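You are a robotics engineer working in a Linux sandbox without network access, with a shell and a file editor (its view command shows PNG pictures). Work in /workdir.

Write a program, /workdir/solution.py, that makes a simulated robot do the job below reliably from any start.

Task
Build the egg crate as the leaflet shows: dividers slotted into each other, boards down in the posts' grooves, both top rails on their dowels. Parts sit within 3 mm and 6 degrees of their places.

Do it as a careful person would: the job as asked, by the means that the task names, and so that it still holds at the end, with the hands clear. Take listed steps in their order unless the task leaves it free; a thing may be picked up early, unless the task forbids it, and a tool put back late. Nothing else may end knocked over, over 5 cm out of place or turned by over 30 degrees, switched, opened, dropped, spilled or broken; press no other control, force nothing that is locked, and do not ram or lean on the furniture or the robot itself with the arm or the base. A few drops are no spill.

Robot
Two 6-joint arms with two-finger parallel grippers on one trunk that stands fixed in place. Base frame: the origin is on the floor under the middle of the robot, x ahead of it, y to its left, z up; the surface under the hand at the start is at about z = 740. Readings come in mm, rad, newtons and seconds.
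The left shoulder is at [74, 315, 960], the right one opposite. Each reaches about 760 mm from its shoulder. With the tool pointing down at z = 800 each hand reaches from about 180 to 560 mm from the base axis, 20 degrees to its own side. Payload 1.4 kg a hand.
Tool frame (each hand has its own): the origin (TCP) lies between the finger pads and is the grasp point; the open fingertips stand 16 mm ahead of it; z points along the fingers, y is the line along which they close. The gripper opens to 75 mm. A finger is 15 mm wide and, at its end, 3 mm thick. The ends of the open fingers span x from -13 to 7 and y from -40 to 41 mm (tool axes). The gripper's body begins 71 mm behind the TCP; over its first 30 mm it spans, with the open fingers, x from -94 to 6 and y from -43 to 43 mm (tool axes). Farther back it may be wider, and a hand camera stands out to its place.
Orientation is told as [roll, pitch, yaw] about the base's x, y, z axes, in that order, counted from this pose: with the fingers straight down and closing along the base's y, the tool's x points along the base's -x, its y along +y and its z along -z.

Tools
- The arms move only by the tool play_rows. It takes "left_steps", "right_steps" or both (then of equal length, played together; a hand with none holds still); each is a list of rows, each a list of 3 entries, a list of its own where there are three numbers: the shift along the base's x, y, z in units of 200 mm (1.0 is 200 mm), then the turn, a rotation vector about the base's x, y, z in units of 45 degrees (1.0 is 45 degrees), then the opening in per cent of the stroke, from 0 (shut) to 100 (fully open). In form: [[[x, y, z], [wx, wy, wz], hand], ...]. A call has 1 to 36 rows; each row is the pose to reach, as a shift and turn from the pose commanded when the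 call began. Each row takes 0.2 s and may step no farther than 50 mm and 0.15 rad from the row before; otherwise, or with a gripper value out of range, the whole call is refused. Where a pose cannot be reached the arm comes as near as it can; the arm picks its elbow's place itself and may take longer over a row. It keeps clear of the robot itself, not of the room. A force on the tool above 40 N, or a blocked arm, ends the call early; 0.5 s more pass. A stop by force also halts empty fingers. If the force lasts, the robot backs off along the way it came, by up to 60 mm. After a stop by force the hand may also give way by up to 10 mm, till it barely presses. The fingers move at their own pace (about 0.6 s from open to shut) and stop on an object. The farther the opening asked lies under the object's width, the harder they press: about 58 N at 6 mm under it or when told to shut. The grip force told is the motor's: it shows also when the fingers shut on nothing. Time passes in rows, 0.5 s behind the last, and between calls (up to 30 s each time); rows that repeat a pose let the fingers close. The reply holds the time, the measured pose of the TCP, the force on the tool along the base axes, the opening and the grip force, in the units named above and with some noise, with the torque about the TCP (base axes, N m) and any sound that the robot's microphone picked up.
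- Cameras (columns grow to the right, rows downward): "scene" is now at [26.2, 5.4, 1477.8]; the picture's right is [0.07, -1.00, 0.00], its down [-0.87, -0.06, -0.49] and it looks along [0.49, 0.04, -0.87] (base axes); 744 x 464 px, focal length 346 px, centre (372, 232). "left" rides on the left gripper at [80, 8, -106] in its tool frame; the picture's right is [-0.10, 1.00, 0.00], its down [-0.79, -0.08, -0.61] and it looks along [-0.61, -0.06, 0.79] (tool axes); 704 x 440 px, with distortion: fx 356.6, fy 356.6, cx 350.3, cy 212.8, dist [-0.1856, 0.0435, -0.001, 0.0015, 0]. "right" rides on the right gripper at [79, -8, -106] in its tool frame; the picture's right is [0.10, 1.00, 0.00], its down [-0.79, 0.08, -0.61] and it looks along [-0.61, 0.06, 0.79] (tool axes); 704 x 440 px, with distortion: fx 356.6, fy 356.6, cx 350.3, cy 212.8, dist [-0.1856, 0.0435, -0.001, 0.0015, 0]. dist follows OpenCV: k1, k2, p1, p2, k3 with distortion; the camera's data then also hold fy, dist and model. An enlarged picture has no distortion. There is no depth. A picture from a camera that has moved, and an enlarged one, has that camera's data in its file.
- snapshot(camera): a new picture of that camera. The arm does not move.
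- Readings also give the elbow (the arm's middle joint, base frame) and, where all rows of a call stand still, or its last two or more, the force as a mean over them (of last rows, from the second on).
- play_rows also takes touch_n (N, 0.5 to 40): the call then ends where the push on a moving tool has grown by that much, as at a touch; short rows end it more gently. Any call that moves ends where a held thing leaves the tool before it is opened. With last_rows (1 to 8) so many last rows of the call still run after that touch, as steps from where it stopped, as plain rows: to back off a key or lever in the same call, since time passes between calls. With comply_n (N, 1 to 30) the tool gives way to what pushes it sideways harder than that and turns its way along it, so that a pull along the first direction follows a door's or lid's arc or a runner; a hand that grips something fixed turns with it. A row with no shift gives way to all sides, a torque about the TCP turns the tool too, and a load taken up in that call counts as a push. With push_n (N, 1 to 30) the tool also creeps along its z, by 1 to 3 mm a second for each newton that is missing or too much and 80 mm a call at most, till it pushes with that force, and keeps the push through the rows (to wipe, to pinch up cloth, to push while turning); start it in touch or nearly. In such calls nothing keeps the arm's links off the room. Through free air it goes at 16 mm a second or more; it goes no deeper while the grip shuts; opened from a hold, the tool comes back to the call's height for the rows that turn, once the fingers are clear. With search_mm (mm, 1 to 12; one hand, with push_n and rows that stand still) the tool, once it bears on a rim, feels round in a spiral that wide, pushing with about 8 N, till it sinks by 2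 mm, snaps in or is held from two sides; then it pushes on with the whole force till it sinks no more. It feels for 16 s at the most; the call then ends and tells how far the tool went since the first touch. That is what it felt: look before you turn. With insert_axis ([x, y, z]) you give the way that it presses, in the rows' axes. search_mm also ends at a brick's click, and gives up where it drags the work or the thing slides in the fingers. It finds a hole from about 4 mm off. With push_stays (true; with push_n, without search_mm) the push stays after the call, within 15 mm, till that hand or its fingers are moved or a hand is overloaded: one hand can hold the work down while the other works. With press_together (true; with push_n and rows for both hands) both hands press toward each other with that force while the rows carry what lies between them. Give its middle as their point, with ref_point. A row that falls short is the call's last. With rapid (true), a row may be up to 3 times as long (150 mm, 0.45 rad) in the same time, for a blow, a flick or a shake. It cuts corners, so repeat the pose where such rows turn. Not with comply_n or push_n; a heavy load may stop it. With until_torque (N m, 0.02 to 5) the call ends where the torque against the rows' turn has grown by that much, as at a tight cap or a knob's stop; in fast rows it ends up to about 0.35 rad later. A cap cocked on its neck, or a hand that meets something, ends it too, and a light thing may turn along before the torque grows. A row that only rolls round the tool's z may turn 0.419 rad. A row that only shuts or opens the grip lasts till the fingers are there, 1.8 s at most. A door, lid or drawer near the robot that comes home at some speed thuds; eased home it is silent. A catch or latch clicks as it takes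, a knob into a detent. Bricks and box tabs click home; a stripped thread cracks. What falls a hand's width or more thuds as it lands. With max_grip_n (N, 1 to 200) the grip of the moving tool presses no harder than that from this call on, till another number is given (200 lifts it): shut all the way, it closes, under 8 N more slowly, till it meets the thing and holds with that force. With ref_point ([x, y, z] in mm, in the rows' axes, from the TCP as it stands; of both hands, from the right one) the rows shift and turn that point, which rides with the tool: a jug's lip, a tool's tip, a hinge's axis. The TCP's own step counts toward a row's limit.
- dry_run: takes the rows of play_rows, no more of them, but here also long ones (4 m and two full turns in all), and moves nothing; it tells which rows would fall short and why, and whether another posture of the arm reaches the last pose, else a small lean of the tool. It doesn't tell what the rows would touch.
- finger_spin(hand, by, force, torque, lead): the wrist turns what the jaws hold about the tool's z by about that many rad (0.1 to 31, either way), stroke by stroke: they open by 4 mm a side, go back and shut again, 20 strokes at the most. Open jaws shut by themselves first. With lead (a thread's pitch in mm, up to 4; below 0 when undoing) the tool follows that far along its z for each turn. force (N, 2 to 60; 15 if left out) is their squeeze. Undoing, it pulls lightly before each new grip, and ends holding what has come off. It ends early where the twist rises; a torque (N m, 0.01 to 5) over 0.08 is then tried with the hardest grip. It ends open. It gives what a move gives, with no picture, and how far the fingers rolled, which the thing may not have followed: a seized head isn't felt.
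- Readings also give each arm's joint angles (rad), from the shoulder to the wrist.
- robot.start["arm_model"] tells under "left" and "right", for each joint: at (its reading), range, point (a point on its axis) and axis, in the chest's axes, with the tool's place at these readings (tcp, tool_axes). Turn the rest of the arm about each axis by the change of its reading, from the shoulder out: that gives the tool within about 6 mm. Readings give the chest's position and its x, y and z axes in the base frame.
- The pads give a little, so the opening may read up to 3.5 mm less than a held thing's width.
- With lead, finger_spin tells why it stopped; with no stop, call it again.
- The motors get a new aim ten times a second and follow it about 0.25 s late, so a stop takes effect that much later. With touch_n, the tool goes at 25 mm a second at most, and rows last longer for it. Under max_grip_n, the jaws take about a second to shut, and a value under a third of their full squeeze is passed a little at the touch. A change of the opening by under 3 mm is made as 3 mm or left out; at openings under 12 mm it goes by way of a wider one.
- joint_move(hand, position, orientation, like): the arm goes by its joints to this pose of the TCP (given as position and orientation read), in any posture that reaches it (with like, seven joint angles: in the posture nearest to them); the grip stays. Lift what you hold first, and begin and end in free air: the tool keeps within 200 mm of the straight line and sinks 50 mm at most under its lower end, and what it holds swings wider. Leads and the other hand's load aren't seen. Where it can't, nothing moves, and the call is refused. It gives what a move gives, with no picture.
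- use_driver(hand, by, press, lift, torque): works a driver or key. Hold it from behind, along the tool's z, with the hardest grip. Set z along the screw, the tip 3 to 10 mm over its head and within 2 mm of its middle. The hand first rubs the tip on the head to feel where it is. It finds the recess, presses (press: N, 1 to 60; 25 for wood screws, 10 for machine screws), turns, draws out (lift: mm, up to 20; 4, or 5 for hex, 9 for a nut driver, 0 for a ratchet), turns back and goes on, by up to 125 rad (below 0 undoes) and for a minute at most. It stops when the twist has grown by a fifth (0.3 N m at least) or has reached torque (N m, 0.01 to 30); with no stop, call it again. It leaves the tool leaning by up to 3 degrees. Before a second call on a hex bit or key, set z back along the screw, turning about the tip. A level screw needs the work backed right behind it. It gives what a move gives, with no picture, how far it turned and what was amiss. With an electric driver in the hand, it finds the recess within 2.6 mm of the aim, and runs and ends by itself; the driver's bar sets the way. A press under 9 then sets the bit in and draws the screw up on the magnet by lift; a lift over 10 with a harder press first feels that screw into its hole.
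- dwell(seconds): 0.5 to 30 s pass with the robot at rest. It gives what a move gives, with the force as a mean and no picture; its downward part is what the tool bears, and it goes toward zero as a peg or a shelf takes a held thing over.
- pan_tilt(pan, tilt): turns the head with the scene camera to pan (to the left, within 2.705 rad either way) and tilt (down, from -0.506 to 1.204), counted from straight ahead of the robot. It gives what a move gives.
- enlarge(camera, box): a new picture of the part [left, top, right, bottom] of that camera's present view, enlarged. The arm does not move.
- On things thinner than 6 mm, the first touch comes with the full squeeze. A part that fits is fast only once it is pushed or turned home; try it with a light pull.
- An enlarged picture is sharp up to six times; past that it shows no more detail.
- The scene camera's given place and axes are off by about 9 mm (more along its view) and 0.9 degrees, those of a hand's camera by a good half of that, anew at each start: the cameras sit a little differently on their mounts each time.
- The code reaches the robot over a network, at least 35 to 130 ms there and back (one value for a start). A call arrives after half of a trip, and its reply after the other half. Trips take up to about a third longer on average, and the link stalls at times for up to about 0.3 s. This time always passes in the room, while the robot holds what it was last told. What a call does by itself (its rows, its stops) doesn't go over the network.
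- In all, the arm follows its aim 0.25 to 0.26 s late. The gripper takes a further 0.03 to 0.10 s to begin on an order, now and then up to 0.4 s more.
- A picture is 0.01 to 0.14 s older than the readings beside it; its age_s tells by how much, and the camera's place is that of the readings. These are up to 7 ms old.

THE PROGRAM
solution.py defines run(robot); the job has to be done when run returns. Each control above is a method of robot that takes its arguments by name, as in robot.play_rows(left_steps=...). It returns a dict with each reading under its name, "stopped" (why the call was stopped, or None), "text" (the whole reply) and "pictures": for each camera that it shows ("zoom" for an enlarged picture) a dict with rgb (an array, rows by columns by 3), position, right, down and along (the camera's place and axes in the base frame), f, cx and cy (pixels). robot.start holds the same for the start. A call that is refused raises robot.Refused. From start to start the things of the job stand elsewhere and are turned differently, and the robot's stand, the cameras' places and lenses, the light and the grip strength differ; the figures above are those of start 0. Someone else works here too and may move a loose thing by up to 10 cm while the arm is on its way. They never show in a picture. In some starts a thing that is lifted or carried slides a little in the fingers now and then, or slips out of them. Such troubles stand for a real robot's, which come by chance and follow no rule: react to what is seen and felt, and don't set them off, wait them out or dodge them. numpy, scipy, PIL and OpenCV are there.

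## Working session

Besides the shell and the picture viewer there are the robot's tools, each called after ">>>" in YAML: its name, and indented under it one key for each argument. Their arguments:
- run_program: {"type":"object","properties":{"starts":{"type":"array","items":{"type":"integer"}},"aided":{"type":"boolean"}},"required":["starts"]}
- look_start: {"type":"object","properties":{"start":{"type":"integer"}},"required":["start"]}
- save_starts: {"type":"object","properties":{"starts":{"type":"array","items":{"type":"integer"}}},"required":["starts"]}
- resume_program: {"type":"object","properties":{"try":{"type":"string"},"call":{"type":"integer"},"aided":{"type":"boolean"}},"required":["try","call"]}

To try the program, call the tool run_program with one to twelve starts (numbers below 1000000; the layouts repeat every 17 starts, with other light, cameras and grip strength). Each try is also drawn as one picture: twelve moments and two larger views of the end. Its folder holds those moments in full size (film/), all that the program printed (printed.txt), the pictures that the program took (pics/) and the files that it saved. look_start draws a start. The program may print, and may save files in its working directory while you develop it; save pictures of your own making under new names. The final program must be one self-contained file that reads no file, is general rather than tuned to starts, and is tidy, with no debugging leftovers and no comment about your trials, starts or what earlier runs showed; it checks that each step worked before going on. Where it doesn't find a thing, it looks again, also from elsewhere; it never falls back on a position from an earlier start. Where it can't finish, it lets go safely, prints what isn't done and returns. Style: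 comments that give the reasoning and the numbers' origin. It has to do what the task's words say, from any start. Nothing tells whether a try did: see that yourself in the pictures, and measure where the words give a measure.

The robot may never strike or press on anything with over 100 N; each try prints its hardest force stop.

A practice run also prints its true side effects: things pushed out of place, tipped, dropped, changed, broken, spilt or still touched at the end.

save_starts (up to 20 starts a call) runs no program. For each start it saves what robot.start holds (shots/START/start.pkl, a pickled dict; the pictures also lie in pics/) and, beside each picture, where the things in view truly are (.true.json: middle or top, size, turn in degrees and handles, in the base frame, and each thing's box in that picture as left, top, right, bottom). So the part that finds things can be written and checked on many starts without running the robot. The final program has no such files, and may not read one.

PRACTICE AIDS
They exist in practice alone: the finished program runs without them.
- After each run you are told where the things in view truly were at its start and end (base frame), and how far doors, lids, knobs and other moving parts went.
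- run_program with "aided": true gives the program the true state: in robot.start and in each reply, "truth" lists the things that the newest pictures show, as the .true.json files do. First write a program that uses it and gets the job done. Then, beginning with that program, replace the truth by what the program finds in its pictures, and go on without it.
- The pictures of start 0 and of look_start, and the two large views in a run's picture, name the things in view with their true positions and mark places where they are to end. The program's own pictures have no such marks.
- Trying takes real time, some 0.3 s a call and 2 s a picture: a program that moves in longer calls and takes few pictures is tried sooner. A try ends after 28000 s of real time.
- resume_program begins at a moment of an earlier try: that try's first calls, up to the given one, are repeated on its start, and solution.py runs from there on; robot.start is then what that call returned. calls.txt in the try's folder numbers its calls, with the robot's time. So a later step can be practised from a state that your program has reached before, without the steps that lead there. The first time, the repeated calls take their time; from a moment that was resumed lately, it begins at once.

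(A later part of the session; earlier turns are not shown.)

```bash
cd /workdir && cat src/30_vision.py src/35_finding.py
```

```text
# ----------------------------------------------------------------------------
# Vision: the edges of the known shapes are fitted to the edges in the pictures
# ----------------------------------------------------------------------------
def given_pose(picture):
    axes = np.c_[picture["right"], picture["down"], picture["along"]]
    return pose(picture["position"], Rotation.from_matrix(axes).as_matrix())


class View:
    """One picture, with the frame of its camera (x right, y down, z along)."""

    def __init__(self, picture, camera):
        self.camera = camera
        self.rgb = np.asarray(picture["rgb"])
        self.size = np.array(self.rgb.shape[1::-1])
        self.f = np.array([picture["f"], picture.get("fy", picture["f"])], float)
        # The given centre counts from the picture's corner, an index from the first pixel's middle.
        self.centre = np.array([picture["cx"], picture["cy"]], float) - 0.5
        self.dist = np.asarray(picture.get("dist", np.zeros(5)), float)
        # The root evens out the contrast of edges in shade and in full light.
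        self.tone = cv2.GaussianBlur(np.sqrt(self.rgb.astype(np.float32) + 8) * 16, (0, 0), 0.7)
        self.blind = None

    def pixels(self, local):
        """Pixels of points in the camera's axes."""
        x, y = np.moveaxis(local[..., :2] / np.maximum(local[..., 2:], 1.0), -1, 0)
        if self.dist.any():
            k1, k2, p1, p2, k3 = self.dist
            r2 = x * x + y * y
            gain = 1 + r2 * (k1 + r2 * (k2 + r2 * k3))
            gain = np.where(r2 < 3, gain, 1.0)  # the lens formula only holds inside the picture
            x, y = (x * gain + 2 * p1 * x * y + p2 * (r2 + 2 * x * x),
                    y * gain + p1 * (r2 + 2 * y * y) + 2 * p2 * x * y)
        return np.stack([x, y], -1) * self.f + self.centre

    def project(self, points):
        return self.pixels(apply(inv(self.camera.world), points))

    def rays(self, pixels):
        """Directions, in the camera's axes, of pixels."""
        K = np.array([[self.f[0], 0, self.centre[0]], [0, self.f[1], self.centre[1]], [0, 0, 1]])
        xy = cv2.undistortPointsIter(np.asarray(pixels, float).reshape(-1, 1, 2), K, self.dist, None, None,
                                     (cv2.TERM_CRITERIA_COUNT, 30, 0))[:, 0]
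        return np.c_[xy, np.ones(len(xy))]

    def on_level(self, pixels, z):
        """Where the rays of pixels meet the level z."""
        T = self.camera.world
        rays = self.rays(pixels) @ T[:3, :3].T
        return T[:3, 3] + rays * ((z - T[2, 3]) / rays[:, 2:])

    def inside(self, uv, margin=4):
        ok = ((uv > margin) & (uv < self.size - 1 - margin)).all(-1)
        if self.blind is not None:
            u, v = np.moveaxis(np.clip(uv.round(), 0, self.size - 1).astype(int), -1, 0)
            ok &= self.blind[v, u] == 0
        return ok

    def faces(self, points):
        """Whether the box round some points reaches into the picture."""
        local = apply(inv(self.camera.world), points)
        uv = self.pixels(local[local[:, 2] > 20])
        return len(uv) > 0 and (uv.max(0) > 0).all() and (uv.min(0) < self.size).all()

    def read(self, image, uv):
        """The image at pixels of any array shape, interpolated."""
        points = uv.reshape(-1, 2).astype(np.float32)
        padded = np.resize(points, (len(points) // 1024 + 1, 1024, 2))  # remap takes 32767 a side at most
        out = cv2.remap(image, padded, None, cv2.INTER_LINEAR, borderMode=cv2.BORDER_REPLICATE)
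        return out.reshape(-1, *image.shape[2:])[:len(points)].reshape(*uv.shape[:-1], *image.shape[2:])


def hidden(eye, points, bodies, inset=0.25):
    """Which points lie behind a box of a body. The inset keeps a box from hiding its own edges."""
    out = np.zeros(len(points), bool)
    for body in bodies:
        back = inv(body.world)
        start = apply(back, eye).astype(np.float32)
        rays = (apply(back, points) - start).astype(np.float32)
        scale = (1 / np.where(np.abs(rays) < 1e-6, 1e-6, rays)).T
        boxes = body.shape.boxes + np.array([[inset], [-inset]])

        def crosses(box, columns):
            t = (box - start).astype(np.float32)[:, :, None] * columns
            enter, leave = np.minimum(*t).max(0), np.maximum(*t).min(0)
            return (enter < leave) & (enter < 1) & (leave > 0)

        near = np.flatnonzero(crosses(np.array([boxes[:, 0].min(0), boxes[:, 1].max(0)]), scale) & ~out)
        if len(near):
            for box in boxes:
                out[near] |= crosses(box, scale[:, near])
    return out


class Marks:
    """The points on the bodies' edges that a view should show, about pitch pixels apart."""

    def __init__(self, view, bodies, screens, pitch=6.0):
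        self.view, self.bodies = view, bodies
        eye = view.camera.world[:3, 3]
        owner, rows = [], []
        for i, body in enumerate(bodies):
            s = body.shape.samples
            sight = apply(inv(body.world), eye) - s[:, :3]
            span = np.linalg.norm(sight, axis=1)
            faces1, faces2 = ((sight * s[:, k:k + 3]).sum(1) > 0 for k in (6, 9))
            ok = np.where(s[:, 12] > 0, faces1 != faces2, faces1 | faces2)
            across = np.linalg.norm(np.cross(sight, s[:, 3:6]), axis=1) / span
            every = pitch * span / (1.5 * view.f[0] * np.maximum(across, 0.05))
            ok &= s[:, 13] % 2 ** np.clip(np.log2(every).round(), 0, 6) == 0
            rows.append(s[ok])
            owner.append(np.full(ok.sum(), i))
        rows, self.owner = np.concatenate(rows), np.concatenate(owner)
        self.place, self.along = rows[:, :3], rows[:, 3:6]
        self.update()
        self.keep(view.inside(self.uv) & (self.local[:, 2] > 20))
        self.keep(~hidden(eye, self.points, screens))

    def keep(self, which):
        for name in ("owner", "place", "along", "points", "local", "uv", "normal"):
            setattr(self, name, getattr(self, name)[which])

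    def update(self):
        poses = np.array([b.world for b in self.bodies])[self.owner]
        self.points = np.einsum("nij,nj->ni", poses[:, :3, :3], self.place) + poses[:, :3, 3]
        back = inv(self.view.camera.world)
        self.local = apply(back, self.points)
        self.uv = self.view.pixels(self.local)
        ahead = self.local + 0.1 * np.einsum("nij,nj->ni", poses[:, :3, :3], self.along) @ back[:3, :3].T
        self.normal = unit(self.view.pixels(ahead) - self.uv)[:, ::-1] * (1, -1)

    def slopes(self, frames):
        """Pixels across its edge that each mark moves for a nudge of each frame."""
        push = np.stack([((self.view.pixels(self.local + 0.01 * e) - self.uv) * self.normal).sum(1)
                         for e in np.eye(3)], 1) * 100
        out = np.zeros((len(push), len(frames), 6))
        for i, frame in enumerate(frames):
            sign = self.moved_by(frame)
            some = np.flatnonzero(sign)
            to_frame = inv(frame.world) @ self.view.camera.world
            turned = push[some] @ to_frame[:3, :3].T * sign[some, None]
            out[some, i] = np.c_[turned, np.cross(apply(to_frame, self.local[some]), turned)]
        return out.reshape(len(push), -1)

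    def moved_by(self, frame):
        """1 where the frame carries the mark, -1 where it carries the camera, 0 for both or neither."""
        return np.array([b.rides_on(frame) for b in self.bodies], int)[self.owner] - self.view.camera.rides_on(frame)

    def profiles(self, reach):
        """Edge strength along each mark's normal, at whole pixels from -reach to reach."""
        steps = np.arange(-reach - 1, reach + 2.0)
        tangent = self.normal[:, ::-1] * (1, -1)
        line = self.uv[:, None] + steps[:, None] * self.normal[:, None]
        lines = [self.view.read(self.view.tone, line + k * tangent[:, None]) for k in (-2, 0, 2)]
        colour = sum(lines) / 3
        across = np.linalg.norm(colour[:, 2:] - colour[:, :-2], axis=2) / 2
        along = np.linalg.norm(lines[2] - lines[0], axis=2)[:, 1:-1] / 4
        # An edge that runs another way than the model's is not the one looked for.
        return np.maximum(across - 1.5 * np.maximum(along - 1, 0), 0) * self.view.inside(line[:, 1:-1], 1)

    def search(self, reach):
        """Finds the edges within reach: their offsets and how sure each is (0 to 1)."""
        strength = self.profiles(reach + 2)
        left, middle, right = strength[:, 1:-3], strength[:, 2:-2], strength[:, 3:-1]
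        peak = (middle > left) & (middle >= right) & (middle > FAINT)
        # A sharp step stands out against its flanks, a soft shadow does not.
        crisp = middle - 0.5 * np.minimum(strength[:, :-4], strength[:, 4:])
        # Sharpening draws a faint echo beside each strong edge.
        peak &= middle > 0.25 * cv2.dilate(strength, np.ones((1, 9)))[:, 2:-2]
        self.offsets = np.arange(-reach, reach + 1) + 0.5 * (right - left) / np.maximum(2 * middle - left - right, 1e-6)
        self.sure = peak * np.clip(crisp / CLEAR, 0, 1)
        self.origin, self.searched = self.uv.copy(), self.normal.copy()

    def residuals(self, width):
        """Offset to the likeliest edge of each mark, and its weight."""
        moved = ((self.uv - self.origin) * self.searched).sum(1)
        offsets = self.offsets - moved[:, None]
        weight = self.sure / (1 + (offsets / width) ** 2) ** 2
        best = weight.argmax(1)[:, None]
        return np.take_along_axis(offsets, best, 1)[:, 0], np.take_along_axis(weight, best, 1)[:, 0]


FAINT, CLEAR = 2.0, 7.0  # edge strengths, tone per pixel: just above the grain, and beyond doubt


def fit(views, bodies, screens, free, widths=(4, 2, 1), means=None):
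    """Nudges the free frames ({frame: covariance}) till the bodies' edges lie on the pictures'.

    Each frame is drawn towards its mean, or where it starts. Returns the marks of each view and
    each frame's new covariance."""
    means = {frame: (means or {}).get(frame, frame.local) for frame in free}
    stiffness = block_diag(*[np.linalg.inv(C + 1e-12 * np.eye(6)) for C in free.values()])
    for width in widths:
        marks = [Marks(view, bodies, screens) for view in views]
        marks = [m for m in marks if len(m.uv)]
        for m in marks:
            m.search(int(3 * width + 1))
        for _ in range(4):
            H = stiffness.copy()
            b = stiffness @ np.concatenate([twist_between(f.local, means[f]) for f in free])
            for m in marks:
                offset, weight = m.residuals(width)
                # Neighbouring marks err alike, so each counts as good to a whole width only.
                J = m.slopes(list(free)) * np.sqrt(weight)[:, None] / width
                H += J.T @ J
                b += J.T @ (offset * np.sqrt(weight) / width)
            for frame, step in zip(free, np.linalg.solve(H, b).reshape(-1, 6)):
                frame.local = nudge(frame.local, step)
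            for m in marks:
                m.update()
    C = np.linalg.inv(H)
    return marks, {frame: C[6 * i:6 * i + 6, 6 * i:6 * i + 6] for i, frame in enumerate(free)}


def support(marks, frame=None):
    """How many marks there are (of those that a frame moves), and the share of them that lie on an edge."""
    hits = [np.zeros(0)]
    for m in marks:
        hits.append((m.residuals(1.0)[1] > 0.15)[slice(None) if frame is None else m.moved_by(frame) != 0])
    hits = np.concatenate(hits)
    return len(hits), hits.mean() if len(hits) else 0.0


def merit(marks, frame):
    """The number of a frame's marks that lie on an edge, less a share of those that don't."""
    count, share = support(marks, frame)
    return count * (share - 0.4)


def edge_distances(view):
    """For each of 8 directions, the distance of every pixel to an edge that runs that way."""
    if not hasattr(view, "distances"):
        gx, gy = (cv2.Sobel(view.tone, cv2.CV_32F, *order) / 8 for order in ((1, 0), (0, 1)))
        xx, yy, xy = (gx * gx).sum(2), (gy * gy).sum(2), (gx * gy).sum(2)
        angle = 0.5 * np.arctan2(2 * xy, xx - yy)
        strength = np.sqrt(xx + yy) * 10
        dx, dy = ((strength * f(angle)).astype(np.int16) for f in (np.cos, np.sin))
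        edges = cv2.Canny(dx, dy, 7 * CLEAR, 12 * CLEAR, L2gradient=True) > 0
        if view.blind is not None:
            edges &= view.blind == 0
        view.distances = np.stack([
            cv2.distanceTransform((~(edges & (np.abs(wrap(angle - k * np.pi / 8, np.pi)) < 0.3))).astype(np.uint8),
                                  cv2.DIST_L2, 3) for k in range(8)])
    return view.distances


def hunt(views, bodies, screens, frame, covariance, rng, tries=1500):
    """Moves a frame that may be many pixels off to where most of its edges meet the pictures' edges.

    Draws poses from the covariance, then ever closer round the best ones."""
    sets = []
    for view in views:
        m = Marks(view, bodies, screens, pitch=10)
        m.keep(m.moved_by(frame) != 0)
        m.keep(rng.permutation(len(m.uv))[:300])
        if len(m.uv):
            way = np.round(np.arctan2(m.normal[:, 1], m.normal[:, 0]) * 8 / np.pi).astype(int) % 8
            sets.append((view, apply(inv(frame.world), m.points), way, inv(view.camera.world) @ frame.world))
    if not sets:
        return
    root = np.linalg.cholesky(covariance + 1e-12 * np.eye(6))

    def shown(view, points, to_camera, draws):
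        twists = draws @ root.T
        R, t = Rotation.from_rotvec(twists[:, 3:]).as_matrix(), twists[:, None, :3]
        moved = (points - t) @ R if view.camera.rides_on(frame) else points @ R.transpose(0, 2, 1) + t
        return view.pixels(apply(to_camera, moved).astype(np.float32))

    # How many pixels one standard deviation makes sets the first blur.
    probe = np.r_[np.zeros((1, 6)), np.eye(6)]
    sway = max(np.sqrt(((uv[1:] - uv[0]) ** 2).sum((0, 2)).mean())
               for uv in (shown(v, p, T, probe) for v, p, _, T in sets))
    if sway < 2:
        return
    draws = np.r_[np.zeros((1, 6)), rng.normal(size=(tries, 6)) * 1.2]
    step = 0.35
    for _ in range(5):
        blur, score = max(1.5, 0.45 * step * sway), 0
        for view, points, way, to_camera in sets:
            uv = shown(view, points, to_camera, draws)
            u, v = np.moveaxis(np.clip(uv.round(), 0, view.size - 1).astype(int), -1, 0)
            near = 1 / (1 + (edge_distances(view)[way, v, u] / blur) ** 2)
            score = score + np.where(view.inside(uv, 0), near, 0.25).sum(1)
        score = score / sum(len(s[1]) for s in sets) - 0.004 * (draws ** 2).sum(1)
        best = draws[np.argsort(-score)[:max(4, int(step * 90))]]
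        draws = np.r_[best, best[rng.integers(len(best), size=tries // 2)] + step * rng.normal(size=(tries // 2, 6))]
        step *= 0.5
    frame.local = nudge(frame.local, root @ best[0])


# ----------------------------------------------------------------------------
# Finding things anywhere on the table: colour proposes, edges decide
# ----------------------------------------------------------------------------
# Mean and spread of log(red/green), log(blue/green) and log(green), each less the table's own
# figure, which takes out the light and the camera's cast.
COLOURS = {"table": ((0.0, 0.0, -0.1), (0.05, 0.12, 0.45)),
           "pale": ((0.22, 0.08, 0.45), (0.05, 0.08, 0.17)),
           "wood": ((0.31, -0.12, 0.2), (0.09, 0.22, 0.35)),
           "orange": ((0.48, -0.12, 0.03), (0.1, 0.2, 0.22)),
           "brown": ((0.8, -0.95, -0.95), (0.18, 0.38, 0.5)),
           "red": ((1.2, -0.2, -1.0), (0.36, 0.32, 0.6)),
           "dark": ((0.35, 0.05, -1.6), (0.25, 0.3, 0.6))}
CELL = 5.0
GRID_X, GRID_Y = np.arange(60, 900, CELL), np.arange(-800, 800, CELL)  # all that the arms can reach


def grid_points(z):
    x, y = np.meshgrid(GRID_X, GRID_Y, indexing="ij")
    return np.stack([x, y, np.full_like(x, z)], -1)


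def on_grid(chart, points):
    i = np.clip(((points[..., 0] - GRID_X[0]) / CELL).round().astype(int), 0, len(GRID_X) - 1)
    j = np.clip(((points[..., 1] - GRID_Y[0]) / CELL).round().astype(int), 0, len(GRID_Y) - 1)
    return chart[i, j]


class Survey:
    """The colours in a wide picture, laid out on level grids."""

    def __init__(self, view):
        self.view, self.levels = view, {}
        log = np.log(cv2.GaussianBlur(view.rgb.astype(np.float32), (0, 0), 0.7) + 6)
        tint = np.dstack([log[..., 0] - log[..., 1], log[..., 2] - log[..., 1], log[..., 1]])
        # The green table is the least red thing ahead of the robot, and most of what is there.
        ahead = grid_points(TABLE)[(GRID_X > 300) & (GRID_X < 700)][:, np.abs(GRID_Y) < 480].reshape(-1, 3)
        sample = view.read(tint, view.project(ahead))
        greenness = -2 * sample[:, 0] - sample[:, 1]
        tint -= np.median(sample[greenness > np.quantile(greenness, 0.6)], 0)
        odds = {name: (1 + (((tint - mean) / sd) ** 2).sum(2) / 8) ** -5 / np.prod(sd) ** 0.5
                for name, (mean, sd) in COLOURS.items()}
        total = sum(odds.values()) + 0.02
        share = {name: (value / total).astype(np.float32) for name, value in odds.items()}
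        # Pale, wood and orange shade into each other with the light, and any colour beats the table's.
        alike = {"pale": share["wood"], "wood": share["pale"], "orange": share["wood"] + share["brown"]}
        self.shares = {name: 0.75 * (share[name] + 0.5 * alike.get(name, 0)) + 0.25 * (1 - share["table"])
                       for name in COLOURS}
        self.shares["table"] = share["table"]
        green = (self.level("table", TABLE) > 0.5).astype(np.uint8)
        self.green = cv2.morphologyEx(green, cv2.MORPH_OPEN, np.ones((3, 3)))
        _, labels, stats, _ = cv2.connectedComponentsWithStats(self.green)
        main = labels == 1 + stats[1:, cv2.CC_STAT_AREA].argmax()
        self.top = cv2.fillConvexPoly(np.zeros_like(green), cv2.convexHull(cv2.findNonZero(main.astype(np.uint8))), 1)

    def level(self, colour, z):
        if (colour, z) not in self.levels:
            uv = self.view.project(grid_points(z))
            self.levels[colour, z] = self.view.read(self.shares[colour], uv) * self.view.inside(uv, 0)
        return self.levels[colour, z]

    def open_table(self, things):
        """How far each cell is from the table's edge and from anything that isn't part of the kit."""
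        points = grid_points(TABLE + 0.5).reshape(-1, 3)
        covered = hidden(self.view.camera.world[:3, 3], points, things, inset=-12).reshape(self.green.shape)
        free = cv2.morphologyEx(self.green | covered, cv2.MORPH_CLOSE, np.ones((7, 7))) & self.top
        return cv2.distanceTransform(free, cv2.DIST_L2, 3) * CELL

    def proposals(self, thing, family, known, count):
        """Poses, slid and turned from the thing's own, at which the family's colours fit best."""
        base = flat(*thing.world[:2, 3], 0)
        taken = {}
        probes = []
        for part in family:
            if part.kind.colour:
                for (x, y, z), weight in colour_probes(part.kind, inv(base) @ part.world):
                    z = 4 * round(z / 4)
                    if z not in taken:
                        points = grid_points(z).reshape(-1, 3)
                        taken[z] = hidden(self.view.camera.world[:3, 3], points, known).reshape(self.green.shape)
                    chart = np.where(taken[z], np.float32(0.25), self.level(part.kind.colour, z))
                    probes.append((x, y, weight * np.pad(chart, 40)))
        yaws = np.arange(0, 360, 5) * DEG
        scores = np.zeros((len(yaws), *self.green.shape), np.float32)
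        for score, yaw in zip(scores, yaws):
            for x, y, chart in probes:
                i = 40 + round((x * np.cos(yaw) - y * np.sin(yaw)) / CELL)
                j = 40 + round((x * np.sin(yaw) + y * np.cos(yaw)) / CELL)
                score += chart[i:i + len(GRID_X), j:j + len(GRID_Y)]
        scores *= self.top
        found = []
        for _ in range(count):
            k, i, j = np.unravel_index(scores.argmax(), scores.shape)
            found.append((flat(GRID_X[i], GRID_Y[j], 0, yaws[k]) @ inv(base) @ thing.world, scores[k, i, j]))
            same = np.abs(wrap(yaws - yaws[k], np.pi)) < 17 * DEG
            scores[same, max(i - 4, 0):i + 5, max(j - 4, 0):j + 5] = 0
        return found


def colour_probes(kind, T):
    """Points that show a part's colour (weights that sum to 1) and points just beside it that don't."""
    size = np.array([2 * kind.half, kind.thickness, kind.height or 8])
    middle = np.array([0, 0, kind.height / 2])
    up = np.abs(T[2, :3]).argmax()
    steps = [((np.arange(n) + 0.5) / n - 0.5) * extent for extent in size for n in [int(np.clip(extent / 22, 1, 7))]]
    # Only the upper part of an upright board shows behind its neighbour.
    depths = [7, 22, 37] if kind is POST and up == 2 else [min(7, size[up] / 2)]
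    steps[up] = np.sign(T[2, up]) * (size[up] / 2 - np.array(depths))
    inner = np.stack(np.meshgrid(*steps), -1).reshape(-1, 3)
    outer = []
    for axis in range(3):
        if axis != up and size[axis] > 20:
            for side in (-1, 1):
                beside = list(steps)
                beside[axis] = [side * (size[axis] / 2 + 12)]
                outer.append(np.stack(np.meshgrid(*beside), -1).reshape(-1, 3))
    return ([(p, 1 / len(inner)) for p in apply(T, inner + middle)]
            + [(p, -0.8 / len(outer) / len(edge)) for edge in outer for p in apply(T, edge + middle)])


def search(survey, thing, family, known, rng, count=4):
    """Puts a thing, with its family, where it fits the pictures best. Tells the share of its edges seen there."""
    results = []
    for proposal, score in survey.proposals(thing, family, known, count):
        if results and score < 0.6 * results[0][3]:
            break
        thing.local = proposal
        loose = doubt((7, 7, 0.01), (0.001, 0.001, 3.5), about=pose(R=proposal[:3, :3].T))
        hunt([survey.view], family, known + family, thing, loose, rng, tries=600)
        marks, _ = fit([survey.view], family, known + family, {thing: loose}, widths=(2, 1))
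        results.append((merit(marks, thing), support(marks, thing)[1], thing.local, score))
    _, share, thing.local, _ = max(results, key=lambda result: result[0])
    return share
```

```bash
cd /workdir && cat src/40_kinematics.py src/45_arm.py
```

```text
# ----------------------------------------------------------------------------
# The arm's geometry. Joints, alike for both arms and all 0 with the upper arm upright and the rest
# ahead: turn about z, three pitches about y, the wrist's swing about z, the roll about the tool.
# Lengths and ranges are those of robot.start["arm_model"].
# ----------------------------------------------------------------------------
LINKS = np.array([(0, 0, 0), (20, 0, 0), (0, 0, 264), (245, 0, 60), (74, 0, 0), (0, 0, 0)], float)
AXES = [2, 1, 1, 1, 2, 0]
FLANGE = pose((166.3, 0, -44), [(0, 0, 1), (0, 1, 0), (-1, 0, 0)])
# The elbow stops 15 degrees short of straight, the turn where the arm would pass the trunk.
LOW = np.array([-110, -88, -62, -88, -88, -118]) * DEG
HIGH = np.array([110, 118, 84, 88, 88, 118]) * DEG
DOWN = np.diag([-1.0, 1.0, -1.0])  # the tool's axes at orientation [0, 0, 0]


def about(axis, angle):
    """Poses that turn about a coordinate axis, for angles of any array shape."""
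    T = np.tile(np.eye(4), (*np.shape(angle), 1, 1))
    i, j = (axis + 1) % 3, (axis + 2) % 3
    T[..., i, i] = T[..., j, j] = np.cos(angle)
    T[..., j, i] = np.sin(angle)
    T[..., i, j] = -np.sin(angle)
    return T


def chain(shoulder, q):
    """The poses of the six links and of the tool."""
    frames, T = [], shoulder
    for i in range(6):
        T = T @ pose(LINKS[i]) @ about(AXES[i], q[..., i])
        frames.append(T)
    return frames + [T @ FLANGE]


def joints_for(shoulder, tool):
    """The joint angles, elbow up, for tool poses; out of reach the elbow comes out beyond its range."""
    T = inv(shoulder) @ tool @ inv(FLANGE)
    x, y, z = np.moveaxis(T[..., :3, 3], -1, 0)
    turn = np.arctan2(y, x)
    R = about(2, -turn) @ T
    # The pitch is counted from straight down, so that it never has to wrap.
    pitch = QUARTER + np.arctan2(-R[..., 0, 0], -R[..., 2, 0])
    swing = np.arcsin(np.clip(R[..., 1, 0], -1, 1))
    roll = np.arctan2(-R[..., 1, 2], R[..., 1, 1])
    out = np.hypot(x, y) - LINKS[1, 0] - LINKS[4, 0] * np.cos(pitch)
    up = z + LINKS[4, 0] * np.sin(pitch)
    upper, fore = LINKS[2, 2], np.linalg.norm(LINKS[3])
    cosine = (out ** 2 + up ** 2 - upper ** 2 - fore ** 2) / (2 * upper * fore)
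    bend = np.arccos(np.clip(cosine, -1, 1)) - np.maximum(cosine - 1, 0)
    lean = np.arctan2(out, up) - np.arctan2(fore * np.sin(bend), upper + fore * np.cos(bend))
    elbow = bend - np.arctan2(LINKS[3, 0], LINKS[3, 2])
    return np.stack([turn, lean, elbow, pitch - lean - elbow, swing, roll], -1)


def headroom(q):
    """How far the nearest joint is from the end of its range."""
    return np.minimum(q - LOW, HIGH - q).min(-1)


def drawn_in(q):
    """Joint angles with an overstretched elbow bent into its range; the tool keeps its direction."""
    excess = np.maximum(LOW[2] - q[..., 2:3], 0)
    return np.clip(q + excess * [0, -0.5, 1, -0.5, 0, 0], LOW, HIGH)


def point_slopes(frames, points):
    """The velocities of points on the tool for each joint: points by 3 by 6."""
    axes = np.array([T[:3, axis] for T, axis in zip(frames, AXES)])
    origins = np.array([T[:3, 3] for T in frames[:6]])
    return np.cross(axes, np.reshape(points, (-1, 1, 3)) - origins).transpose(0, 2, 1)


def tool_pose(p, heading, tilt):
    """Fingers down and leaning by tilt towards the heading; the camera is on the other side."""
    return pose(p, rot((0, 0, heading)) @ rot((0, -tilt, 0)) @ DOWN)


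# ----------------------------------------------------------------------------
# The gripper's outline in the tool's axes, measured in pictures of the hands
# ----------------------------------------------------------------------------
STROKE, TIP = 75.0, 16.0
# A finger is a plate, straight on the camera's side at x = 7: z, its far edge's x, its thickness.
FINGER = np.array([(TIP, -7, 2.0), (-11, -28, 6.0), (-40, -52, 17), (-52, -68, 21.5), (-65, -92, 23.3), (-73, -94, 23.3)])


@cache
def gripper_balls(opening):
    """Balls (x, y, z, radius) that cover the hand, small and close together at the fingertips."""
    balls = []
    for z in (16, 12, 8, 3, -2, -8, -14, -21, -28, -36, -45, -55):
        far, thick = (np.interp(-z, -FINGER[:, 0], FINGER[:, k]) for k in (1, 2))
        for x in np.linspace(far, 7, 4 if z > 0 else 6):
            balls += [(x, side * (opening / 2 + y), z, 0) for side in (-1, 1) for y in (0, thick)]
    wide = max(opening / 2 + 12, 32)
    balls += [(x, y, -78, 14) for x in (-82, -57, -31, -5) for y in np.linspace(-wide, wide, 4)]
    balls += [(-44, 0, z, 42) for z in (-120, -160, -200)]
    balls += [(x, 0, -120, 10) for x in (15, 35, 55)] + [(85, 0, -112, 22)]
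    return np.array(balls)


def arm_balls(frames):
    """Balls that cover the upper arm and the forearm."""
    shoulder, elbow, wrist = (frames[i][..., :3, 3] for i in (1, 2, 3))
    centres = [a + (b - a) * s for a, b in ((shoulder, elbow), (elbow, wrist)) for s in (0.25, 0.5, 0.75, 1)]
    centres = np.stack(centres, -2)
    return np.concatenate([centres, np.full((*centres.shape[:-1], 1), 55.0)], -1)


def carried(tools, balls):
    """Balls in the tool's axes, brought to tool poses."""
    centres = balls[:, :3] @ np.swapaxes(tools[..., :3, :3], -1, -2) + tools[..., None, :3, 3]
    return np.concatenate([centres, np.broadcast_to(balls[:, 3:], (*centres.shape[:-1], 1))], -1)


def clearance(balls, bodies, table=TABLE, enough=30.0):
    """The smallest gap between each set of balls and the table or the bodies' boxes."""
    row = balls.reshape(-1, 4)
    gap = np.minimum(row[:, 2] - row[:, 3] - table, enough)
    for body in bodies:
        T, boxes = body.world, body.shape.boxes
        lo, hi = boxes[:, 0].min(0), boxes[:, 1].max(0)
        local = (row[:, :3] - T[:3, 3]) @ T[:3, :3]
        near = np.flatnonzero((np.maximum(lo - local, local - hi).max(1) < row[:, 3] + enough))
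        for lo, hi in boxes if len(near) else []:
            beyond = np.maximum(lo - local[near], local[near] - hi)
            distance = np.linalg.norm(np.maximum(beyond, 0), axis=1) + np.minimum(beyond.max(1), 0)
            gap[near] = np.minimum(gap[near], distance - row[near, 3])
    return gap.reshape(balls.shape[:-1]).min(-1)


def finger_corners(opening, side, rows):
    return np.array([(x, side * (opening / 2 + y), z) for z, far, thick in FINGER[rows]
                     for x in (far, 7) for y in (0, thick)])


def fingers_shape(opening):
    """The fingertips' outline as the hand's own camera sees it: the near outer edge and the pad's far edge."""
    shape = Shape()
    for side in (-1, 1):
        outer = [(7, thick, z) for z, _, thick in FINGER[:2]]
        inner = [(7, 0, TIP)] + [(far, 0, z) for z, far, _ in FINGER[:2]]
        for line in (outer, inner):
            line = (np.array(line) + (0, opening / 2 + 0.25, 0)) * (1, side, 1)
            shape.edges += [(a, b, EX, EX, False) for a, b in zip(line, line[1:])]
    return shape


def box_points(lo, hi, step):
    """Points about step apart on the edges of a box."""
    ticks = [np.linspace(a, b, int((b - a) / step) + 2) for a, b in zip(lo, hi)]
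    points = np.stack(np.meshgrid(*ticks), -1).reshape(-1, 3)
    return points[((points == lo) | (points == hi)).sum(1) >= 2]


# Boxes that cover the arm in pictures: (link, corner, corner). The first is the gripper's slide.
COVERS = [(link, box_points(np.array(lo, float), np.array(hi, float), 25)) for link, lo, hi in [
    (6, (-96, -46, -95), (7, 46, -63)), (6, (-76, -32, -170), (-12, 32, -90)), (6, (-20, -20, -138), (108, 20, -92)),
    (3, (-40, -42, -45), (112, 42, 95)), (2, (-45, -52, -45), (285, 52, 105)), (1, (-50, -58, -60), (50, 58, 310))]]
# ----------------------------------------------------------------------------
# Driving a soft arm with friction, whose readings are off by degrees
# ----------------------------------------------------------------------------
ROW = 0.2
# Measured on the arms: how far a joint trails its command in steady motion, the shortest pulse
# that moves it at all, and the share of the rest of a pulse that it then follows.
TRAIL = np.array([0.42, 1.5, 0.9, 1.35, 1.15, 0.7]) * DEG
BREAKAWAY = np.array([0.7, 1.6, 1.15, 1.25, 1.25, 1.0]) * DEG
FOLLOWS = np.array([0.6, 0.85, 0.75, 0.65, 0.65, 0.65])
STIFFNESS = np.array([80, 80, 80, 10, 10, 10]) * 1000.0  # N mm per rad, from the give under known loads
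PLAY = np.array([0.16, 0, 0, 0, 0.09, 0.1]) * DEG  # gravity takes up the play of the three pitch joints
SUBSETS = (np.arange(1, 64)[:, None] >> np.arange(6)) & 1 > 0


class Halt(Exception):
    """Something that the step in hand cannot go on from."""


class Lost(Halt):
    """The held part has left the fingers."""


def gravity_torques(frames):
    """The weight's torque on each joint in N m, with rough masses: it only scales the fitted sag."""
    at = [T[..., :3, 3] for T in frames]
    hand = at[6] - 40 * frames[6][..., :3, 0] - 85 * frames[6][..., :3, 2]
    loads = [(1, (at[1] + at[2]) / 2, 0.0137), (2, (at[2] + at[3]) / 2, 0.0098), (3, (at[3] + at[4]) / 2, 0.0044),
             (4, at[4], 0.0039), (5, hand, 0.0069)]
    return np.stack([sum((np.cross(c - at[j], -EZ * weight) * frames[j][..., :3, AXES[j]]).sum(-1)
                         for link, c, weight in loads if link >= j) for j in range(6)], -1)


class Arm:
    def __init__(self, robot, name):
        self.robot, self.name = robot, name
        self.side = 1 if name == "left" else -1
        x, y, _ = robot.start["arm_model"][name]["point"][0]
        self.shoulder = pose((x, y, round(robot.start["chest position"][2])))
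        # The readings' errors, estimated from pictures as the work goes on: joint offsets, sag per
        # N m, the place of the shoulder and that of the fingers on the flange.
        self.errors = np.zeros(24)
        self.errors[9] = 0.4 * DEG
        self.doubt = np.diag(np.r_[np.full(6, 1.8 * DEG), np.array([0.01, 0.1, 0.15, 0.4, 0.3, 0.3]) * DEG,
                                   spread((12, 12, 7), 0.5), spread(2, 0.6)] ** 2)
        self.breakaway = np.array([BREAKAWAY, BREAKAWAY])  # for turning forth and back
        self.hand, self.held, self.grip = Frame(np.eye(4)), None, 100.0
        self.q = self.aim = self.partner = None
        self.slack = np.zeros(6)
        self.read(robot.start)
        self.aim, self.in_step = self.q, False
        given = inv(chain(self.shoulder, self.q)[-1]) @ given_pose(robot.start["pictures"][name])
        self.camera = Frame(given, parent=self.hand)

    # -- where the hand truly is
    def bias(self, q, errors):
        return errors[:6] + errors[6:12] * gravity_torques(chain(self.shoulder, q)) + self.slack

    def links(self, q, errors=None):
        """The true poses of the links and the tool at the readings q."""
        errors = self.errors if errors is None else errors
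        frames = chain(nudge(self.shoulder, errors[12:18]), q + self.bias(q, errors))
        return frames[:6] + [nudge(frames[6], errors[18:])]

    def solve(self, tools):
        """The readings at which the tool truly has these poses."""
        q = joints_for(nudge(self.shoulder, self.errors[12:18]), tools @ inv(nudge(np.eye(4), self.errors[18:])))
        return q - self.bias(q - self.errors[:6], self.errors)

    def error_slopes(self):
        here = self.links(self.q)[-1]
        return np.array([twist_between(here, self.links(self.q, self.errors + 1e-4 * e)[-1])
                         for e in np.eye(24)]).T * 1e4

    def hand_doubt(self):
        H = self.error_slopes()
        return H @ self.doubt @ H.T

    def learn(self, covariance, widen):
        """Takes over the hand's pose as fitted to pictures, with hand_doubt() * widen as prior (a Kalman step)."""
        self.doubt = self.doubt * widen
        H = self.error_slopes()
        prior = H @ self.doubt @ H.T
        gain = self.doubt @ H.T @ np.linalg.inv(prior)
        self.doubt = self.doubt - gain @ (prior - covariance) @ gain.T
        for _ in range(2):
            self.errors = self.errors + gain @ twist_between(self.links(self.q)[-1], self.hand.local)
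        self.hand.local = self.links(self.q)[-1]

    def read(self, reply):
        R = Rotation.from_euler("xyz", reply[self.name + "_orientation"]).as_matrix() @ DOWN
        before, self.q = self.q, joints_for(self.shoulder, pose(reply[self.name + "_position"], R))
        self.width = reply[self.name + "_gripper_width"]
        if before is not None:
            moved = self.q - before
            self.slack = np.clip(self.slack - moved, -PLAY, PLAY)
            # What the model leaves out, about 0.1 degrees a joint, changes as the arm moves.
            self.doubt[:6, :6] += np.eye(6) * (0.1 * DEG) ** 2 * min(1, 0.001 + np.abs(moved).max() / 0.2)
        self.hand.local = self.links(self.q)[-1]

    # -- commands
    def play(self, aims, **options):
        """Commands one row for each set of joint angles. Tells whether all rows ran."""
        limit = 3 if options.get("rapid") else 1
        rows = []
        for aim in np.clip(aims, LOW - [0, 0, 6 * DEG, 0, 0, 0], HIGH):
            last = rows[-1] if rows else self.aim
            step = twist_between(*chain(self.shoulder, np.array([last, aim]))[-1])
            parts = int(max(np.linalg.norm(step[:3]) / 47, np.linalg.norm(step[3:]) / 0.14) / limit) + 1
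            rows += [last + (aim - last) * (i + 1) / parts for i in range(parts)]
        for i in range(0, len(rows), 36):
            origin, *tools = chain(self.shoulder, np.array([self.aim] + rows[i:i + 36]))[-1]
            steps = [[((T[:3, 3] - origin[:3, 3]) / 200).tolist(),
                      (rotvec(T[:3, :3] @ origin[:3, :3].T) / (45 * DEG)).tolist(), self.grip] for T in tools]
            reply = self.robot.play_rows(**{self.name + "_steps": steps}, **options)
            self.read(reply)
            self.partner.read(reply)
            self.aim = rows[i:i + 36][-1]
            if reply["stopped"]:
                print(f"The {self.name} arm stopped: {reply['stopped']}")
                self.aim, self.in_step = self.q, False
                return False
        return True

    def synchronise(self):
        """Rows count from the commanded pose, which no reading tells; a joint move sets it anew."""
        T = chain(self.shoulder, self.q)[-1]
        try:
            reply = self.robot.joint_move(hand=self.name, position=T[:3, 3].tolist(),
                                          orientation=Rotation.from_matrix(T[:3, :3] @ DOWN).as_euler("xyz").tolist())
        except self.robot.Refused:
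            return
        self.aim, self.in_step = self.q, True
        self.read(reply)

    def open_to(self, opening):
        self.grip = float(np.clip(100 * opening / STROKE, 0, 100))
        return self.play([self.q] * 3)

    def follow(self, path, speed=200.0, push=np.zeros(6)):
        """Runs through joint angles at about speed mm/s, each command ahead by what friction holds back."""
        path = np.vstack([self.q, path])
        tools = chain(self.shoulder, path)[-1]
        legs = np.maximum(np.linalg.norm(np.diff(tools[:, :3, 3], axis=0), axis=1),
                          np.abs(np.diff(path, axis=0)).max(1) * 330)
        way = np.r_[0, np.cumsum(legs + 1e-6)]
        count = int(way[-1] / (speed * ROW)) + 3
        pace = np.minimum(np.minimum(np.arange(count), np.arange(count)[::-1]) + 0.7, 2.5)
        marks = np.r_[0, np.cumsum(pace)] / pace.sum() * way[-1]
        q = np.stack([np.interp(marks, way, joint) for joint in path.T], 1)
        # A joint that has next to no way to go is better left sticking.
        left = np.array([q[min(i + 3, count)] - q[max(i - 3, 0)] for i in range(1, count + 1)])
        lead = TRAIL * np.sign(np.diff(q, axis=0)) * (np.abs(left) > 0.15 * DEG)
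        return self.play(np.vstack([q[1:] + lead, q[-1] + lead[-1], q[-1]]) + push)

    def line(self, start, goal, count=8):
        """Joint angles along the straight way between two true tool poses."""
        turn = rotvec(goal[:3, :3] @ start[:3, :3].T)
        return self.solve(np.array([pose(start[:3, 3] + s * (goal[:3, 3] - start[:3, 3]), rot(s * turn) @ start[:3, :3])
                                    for s in np.arange(1, count + 1) / count]))

    def glide(self, goal, speed=60.0, **options):
        return self.follow(self.line(self.hand.world, goal), speed, **options)

    def pressing(self, force, point):
        """The lead of the joints' commands that makes a point of the hand exert a force."""
        return force @ point_slopes(self.links(self.q), point)[0] / STIFFNESS

    def pulse(self, change):
        """Moves joints by little: a short command past their friction, then back to where they should be."""
        way = (change < 0).astype(int), np.arange(6)
        size = (self.breakaway[way] + np.abs(change) / FOLLOWS) * (change != 0)
        before = self.q
        done = self.play([before + np.sign(change) * size] * 2 + [before + change], rapid=True)
        short = (np.abs(change) - (self.q - before) * np.sign(change)) * (change != 0)
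        stuck = (change != 0) & (np.abs(self.q - before) < 0.08 * DEG)
        self.breakaway[way] += np.clip(0.4 * short / FOLLOWS, -0.25 * DEG, 0.25 * DEG) + 0.05 * DEG * stuck
        self.breakaway = np.clip(self.breakaway, 0.5 * BREAKAWAY, 1.7 * BREAKAWAY)
        return done

    def settle(self, goal, measure, pulses=12):
        """Pulses the tool towards goal till measure @ (its twist from there) is within 1 in every row."""
        for attempt in range(pulses + 1):
            miss = measure @ twist_between(goal, self.hand.world)
            if np.abs(miss).max() < 1 or attempt == pulses:
                return np.abs(miss).max()
            frames = self.links(self.q)
            axes = np.array([T[:3, axis] for T, axis in zip(frames, AXES)]).T
            slopes = measure @ np.vstack([goal[:3, :3].T @ point_slopes(frames, frames[6][:3, 3])[0],
                                          goal[:3, :3].T @ axes])
            # Every joint that moves adds its own scatter, so as few are moved as will do.
            options = []
            for used in SUBSETS:
                A = slopes[:, used]
                reach = (A * A).sum(0)
                change = np.zeros(6)
                change[used] = -np.linalg.solve(A.T @ A + np.diag(0.04 * reach + 1.0), A.T @ miss)
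                scatter = (reach * ((0.1 * DEG) ** 2 + (0.2 * change[used]) ** 2)).sum()
                options.append((((miss + slopes @ change) ** 2).sum() + scatter, change))
            if not self.pulse(min(options, key=lambda option: option[0])[1]):
                return np.inf
```

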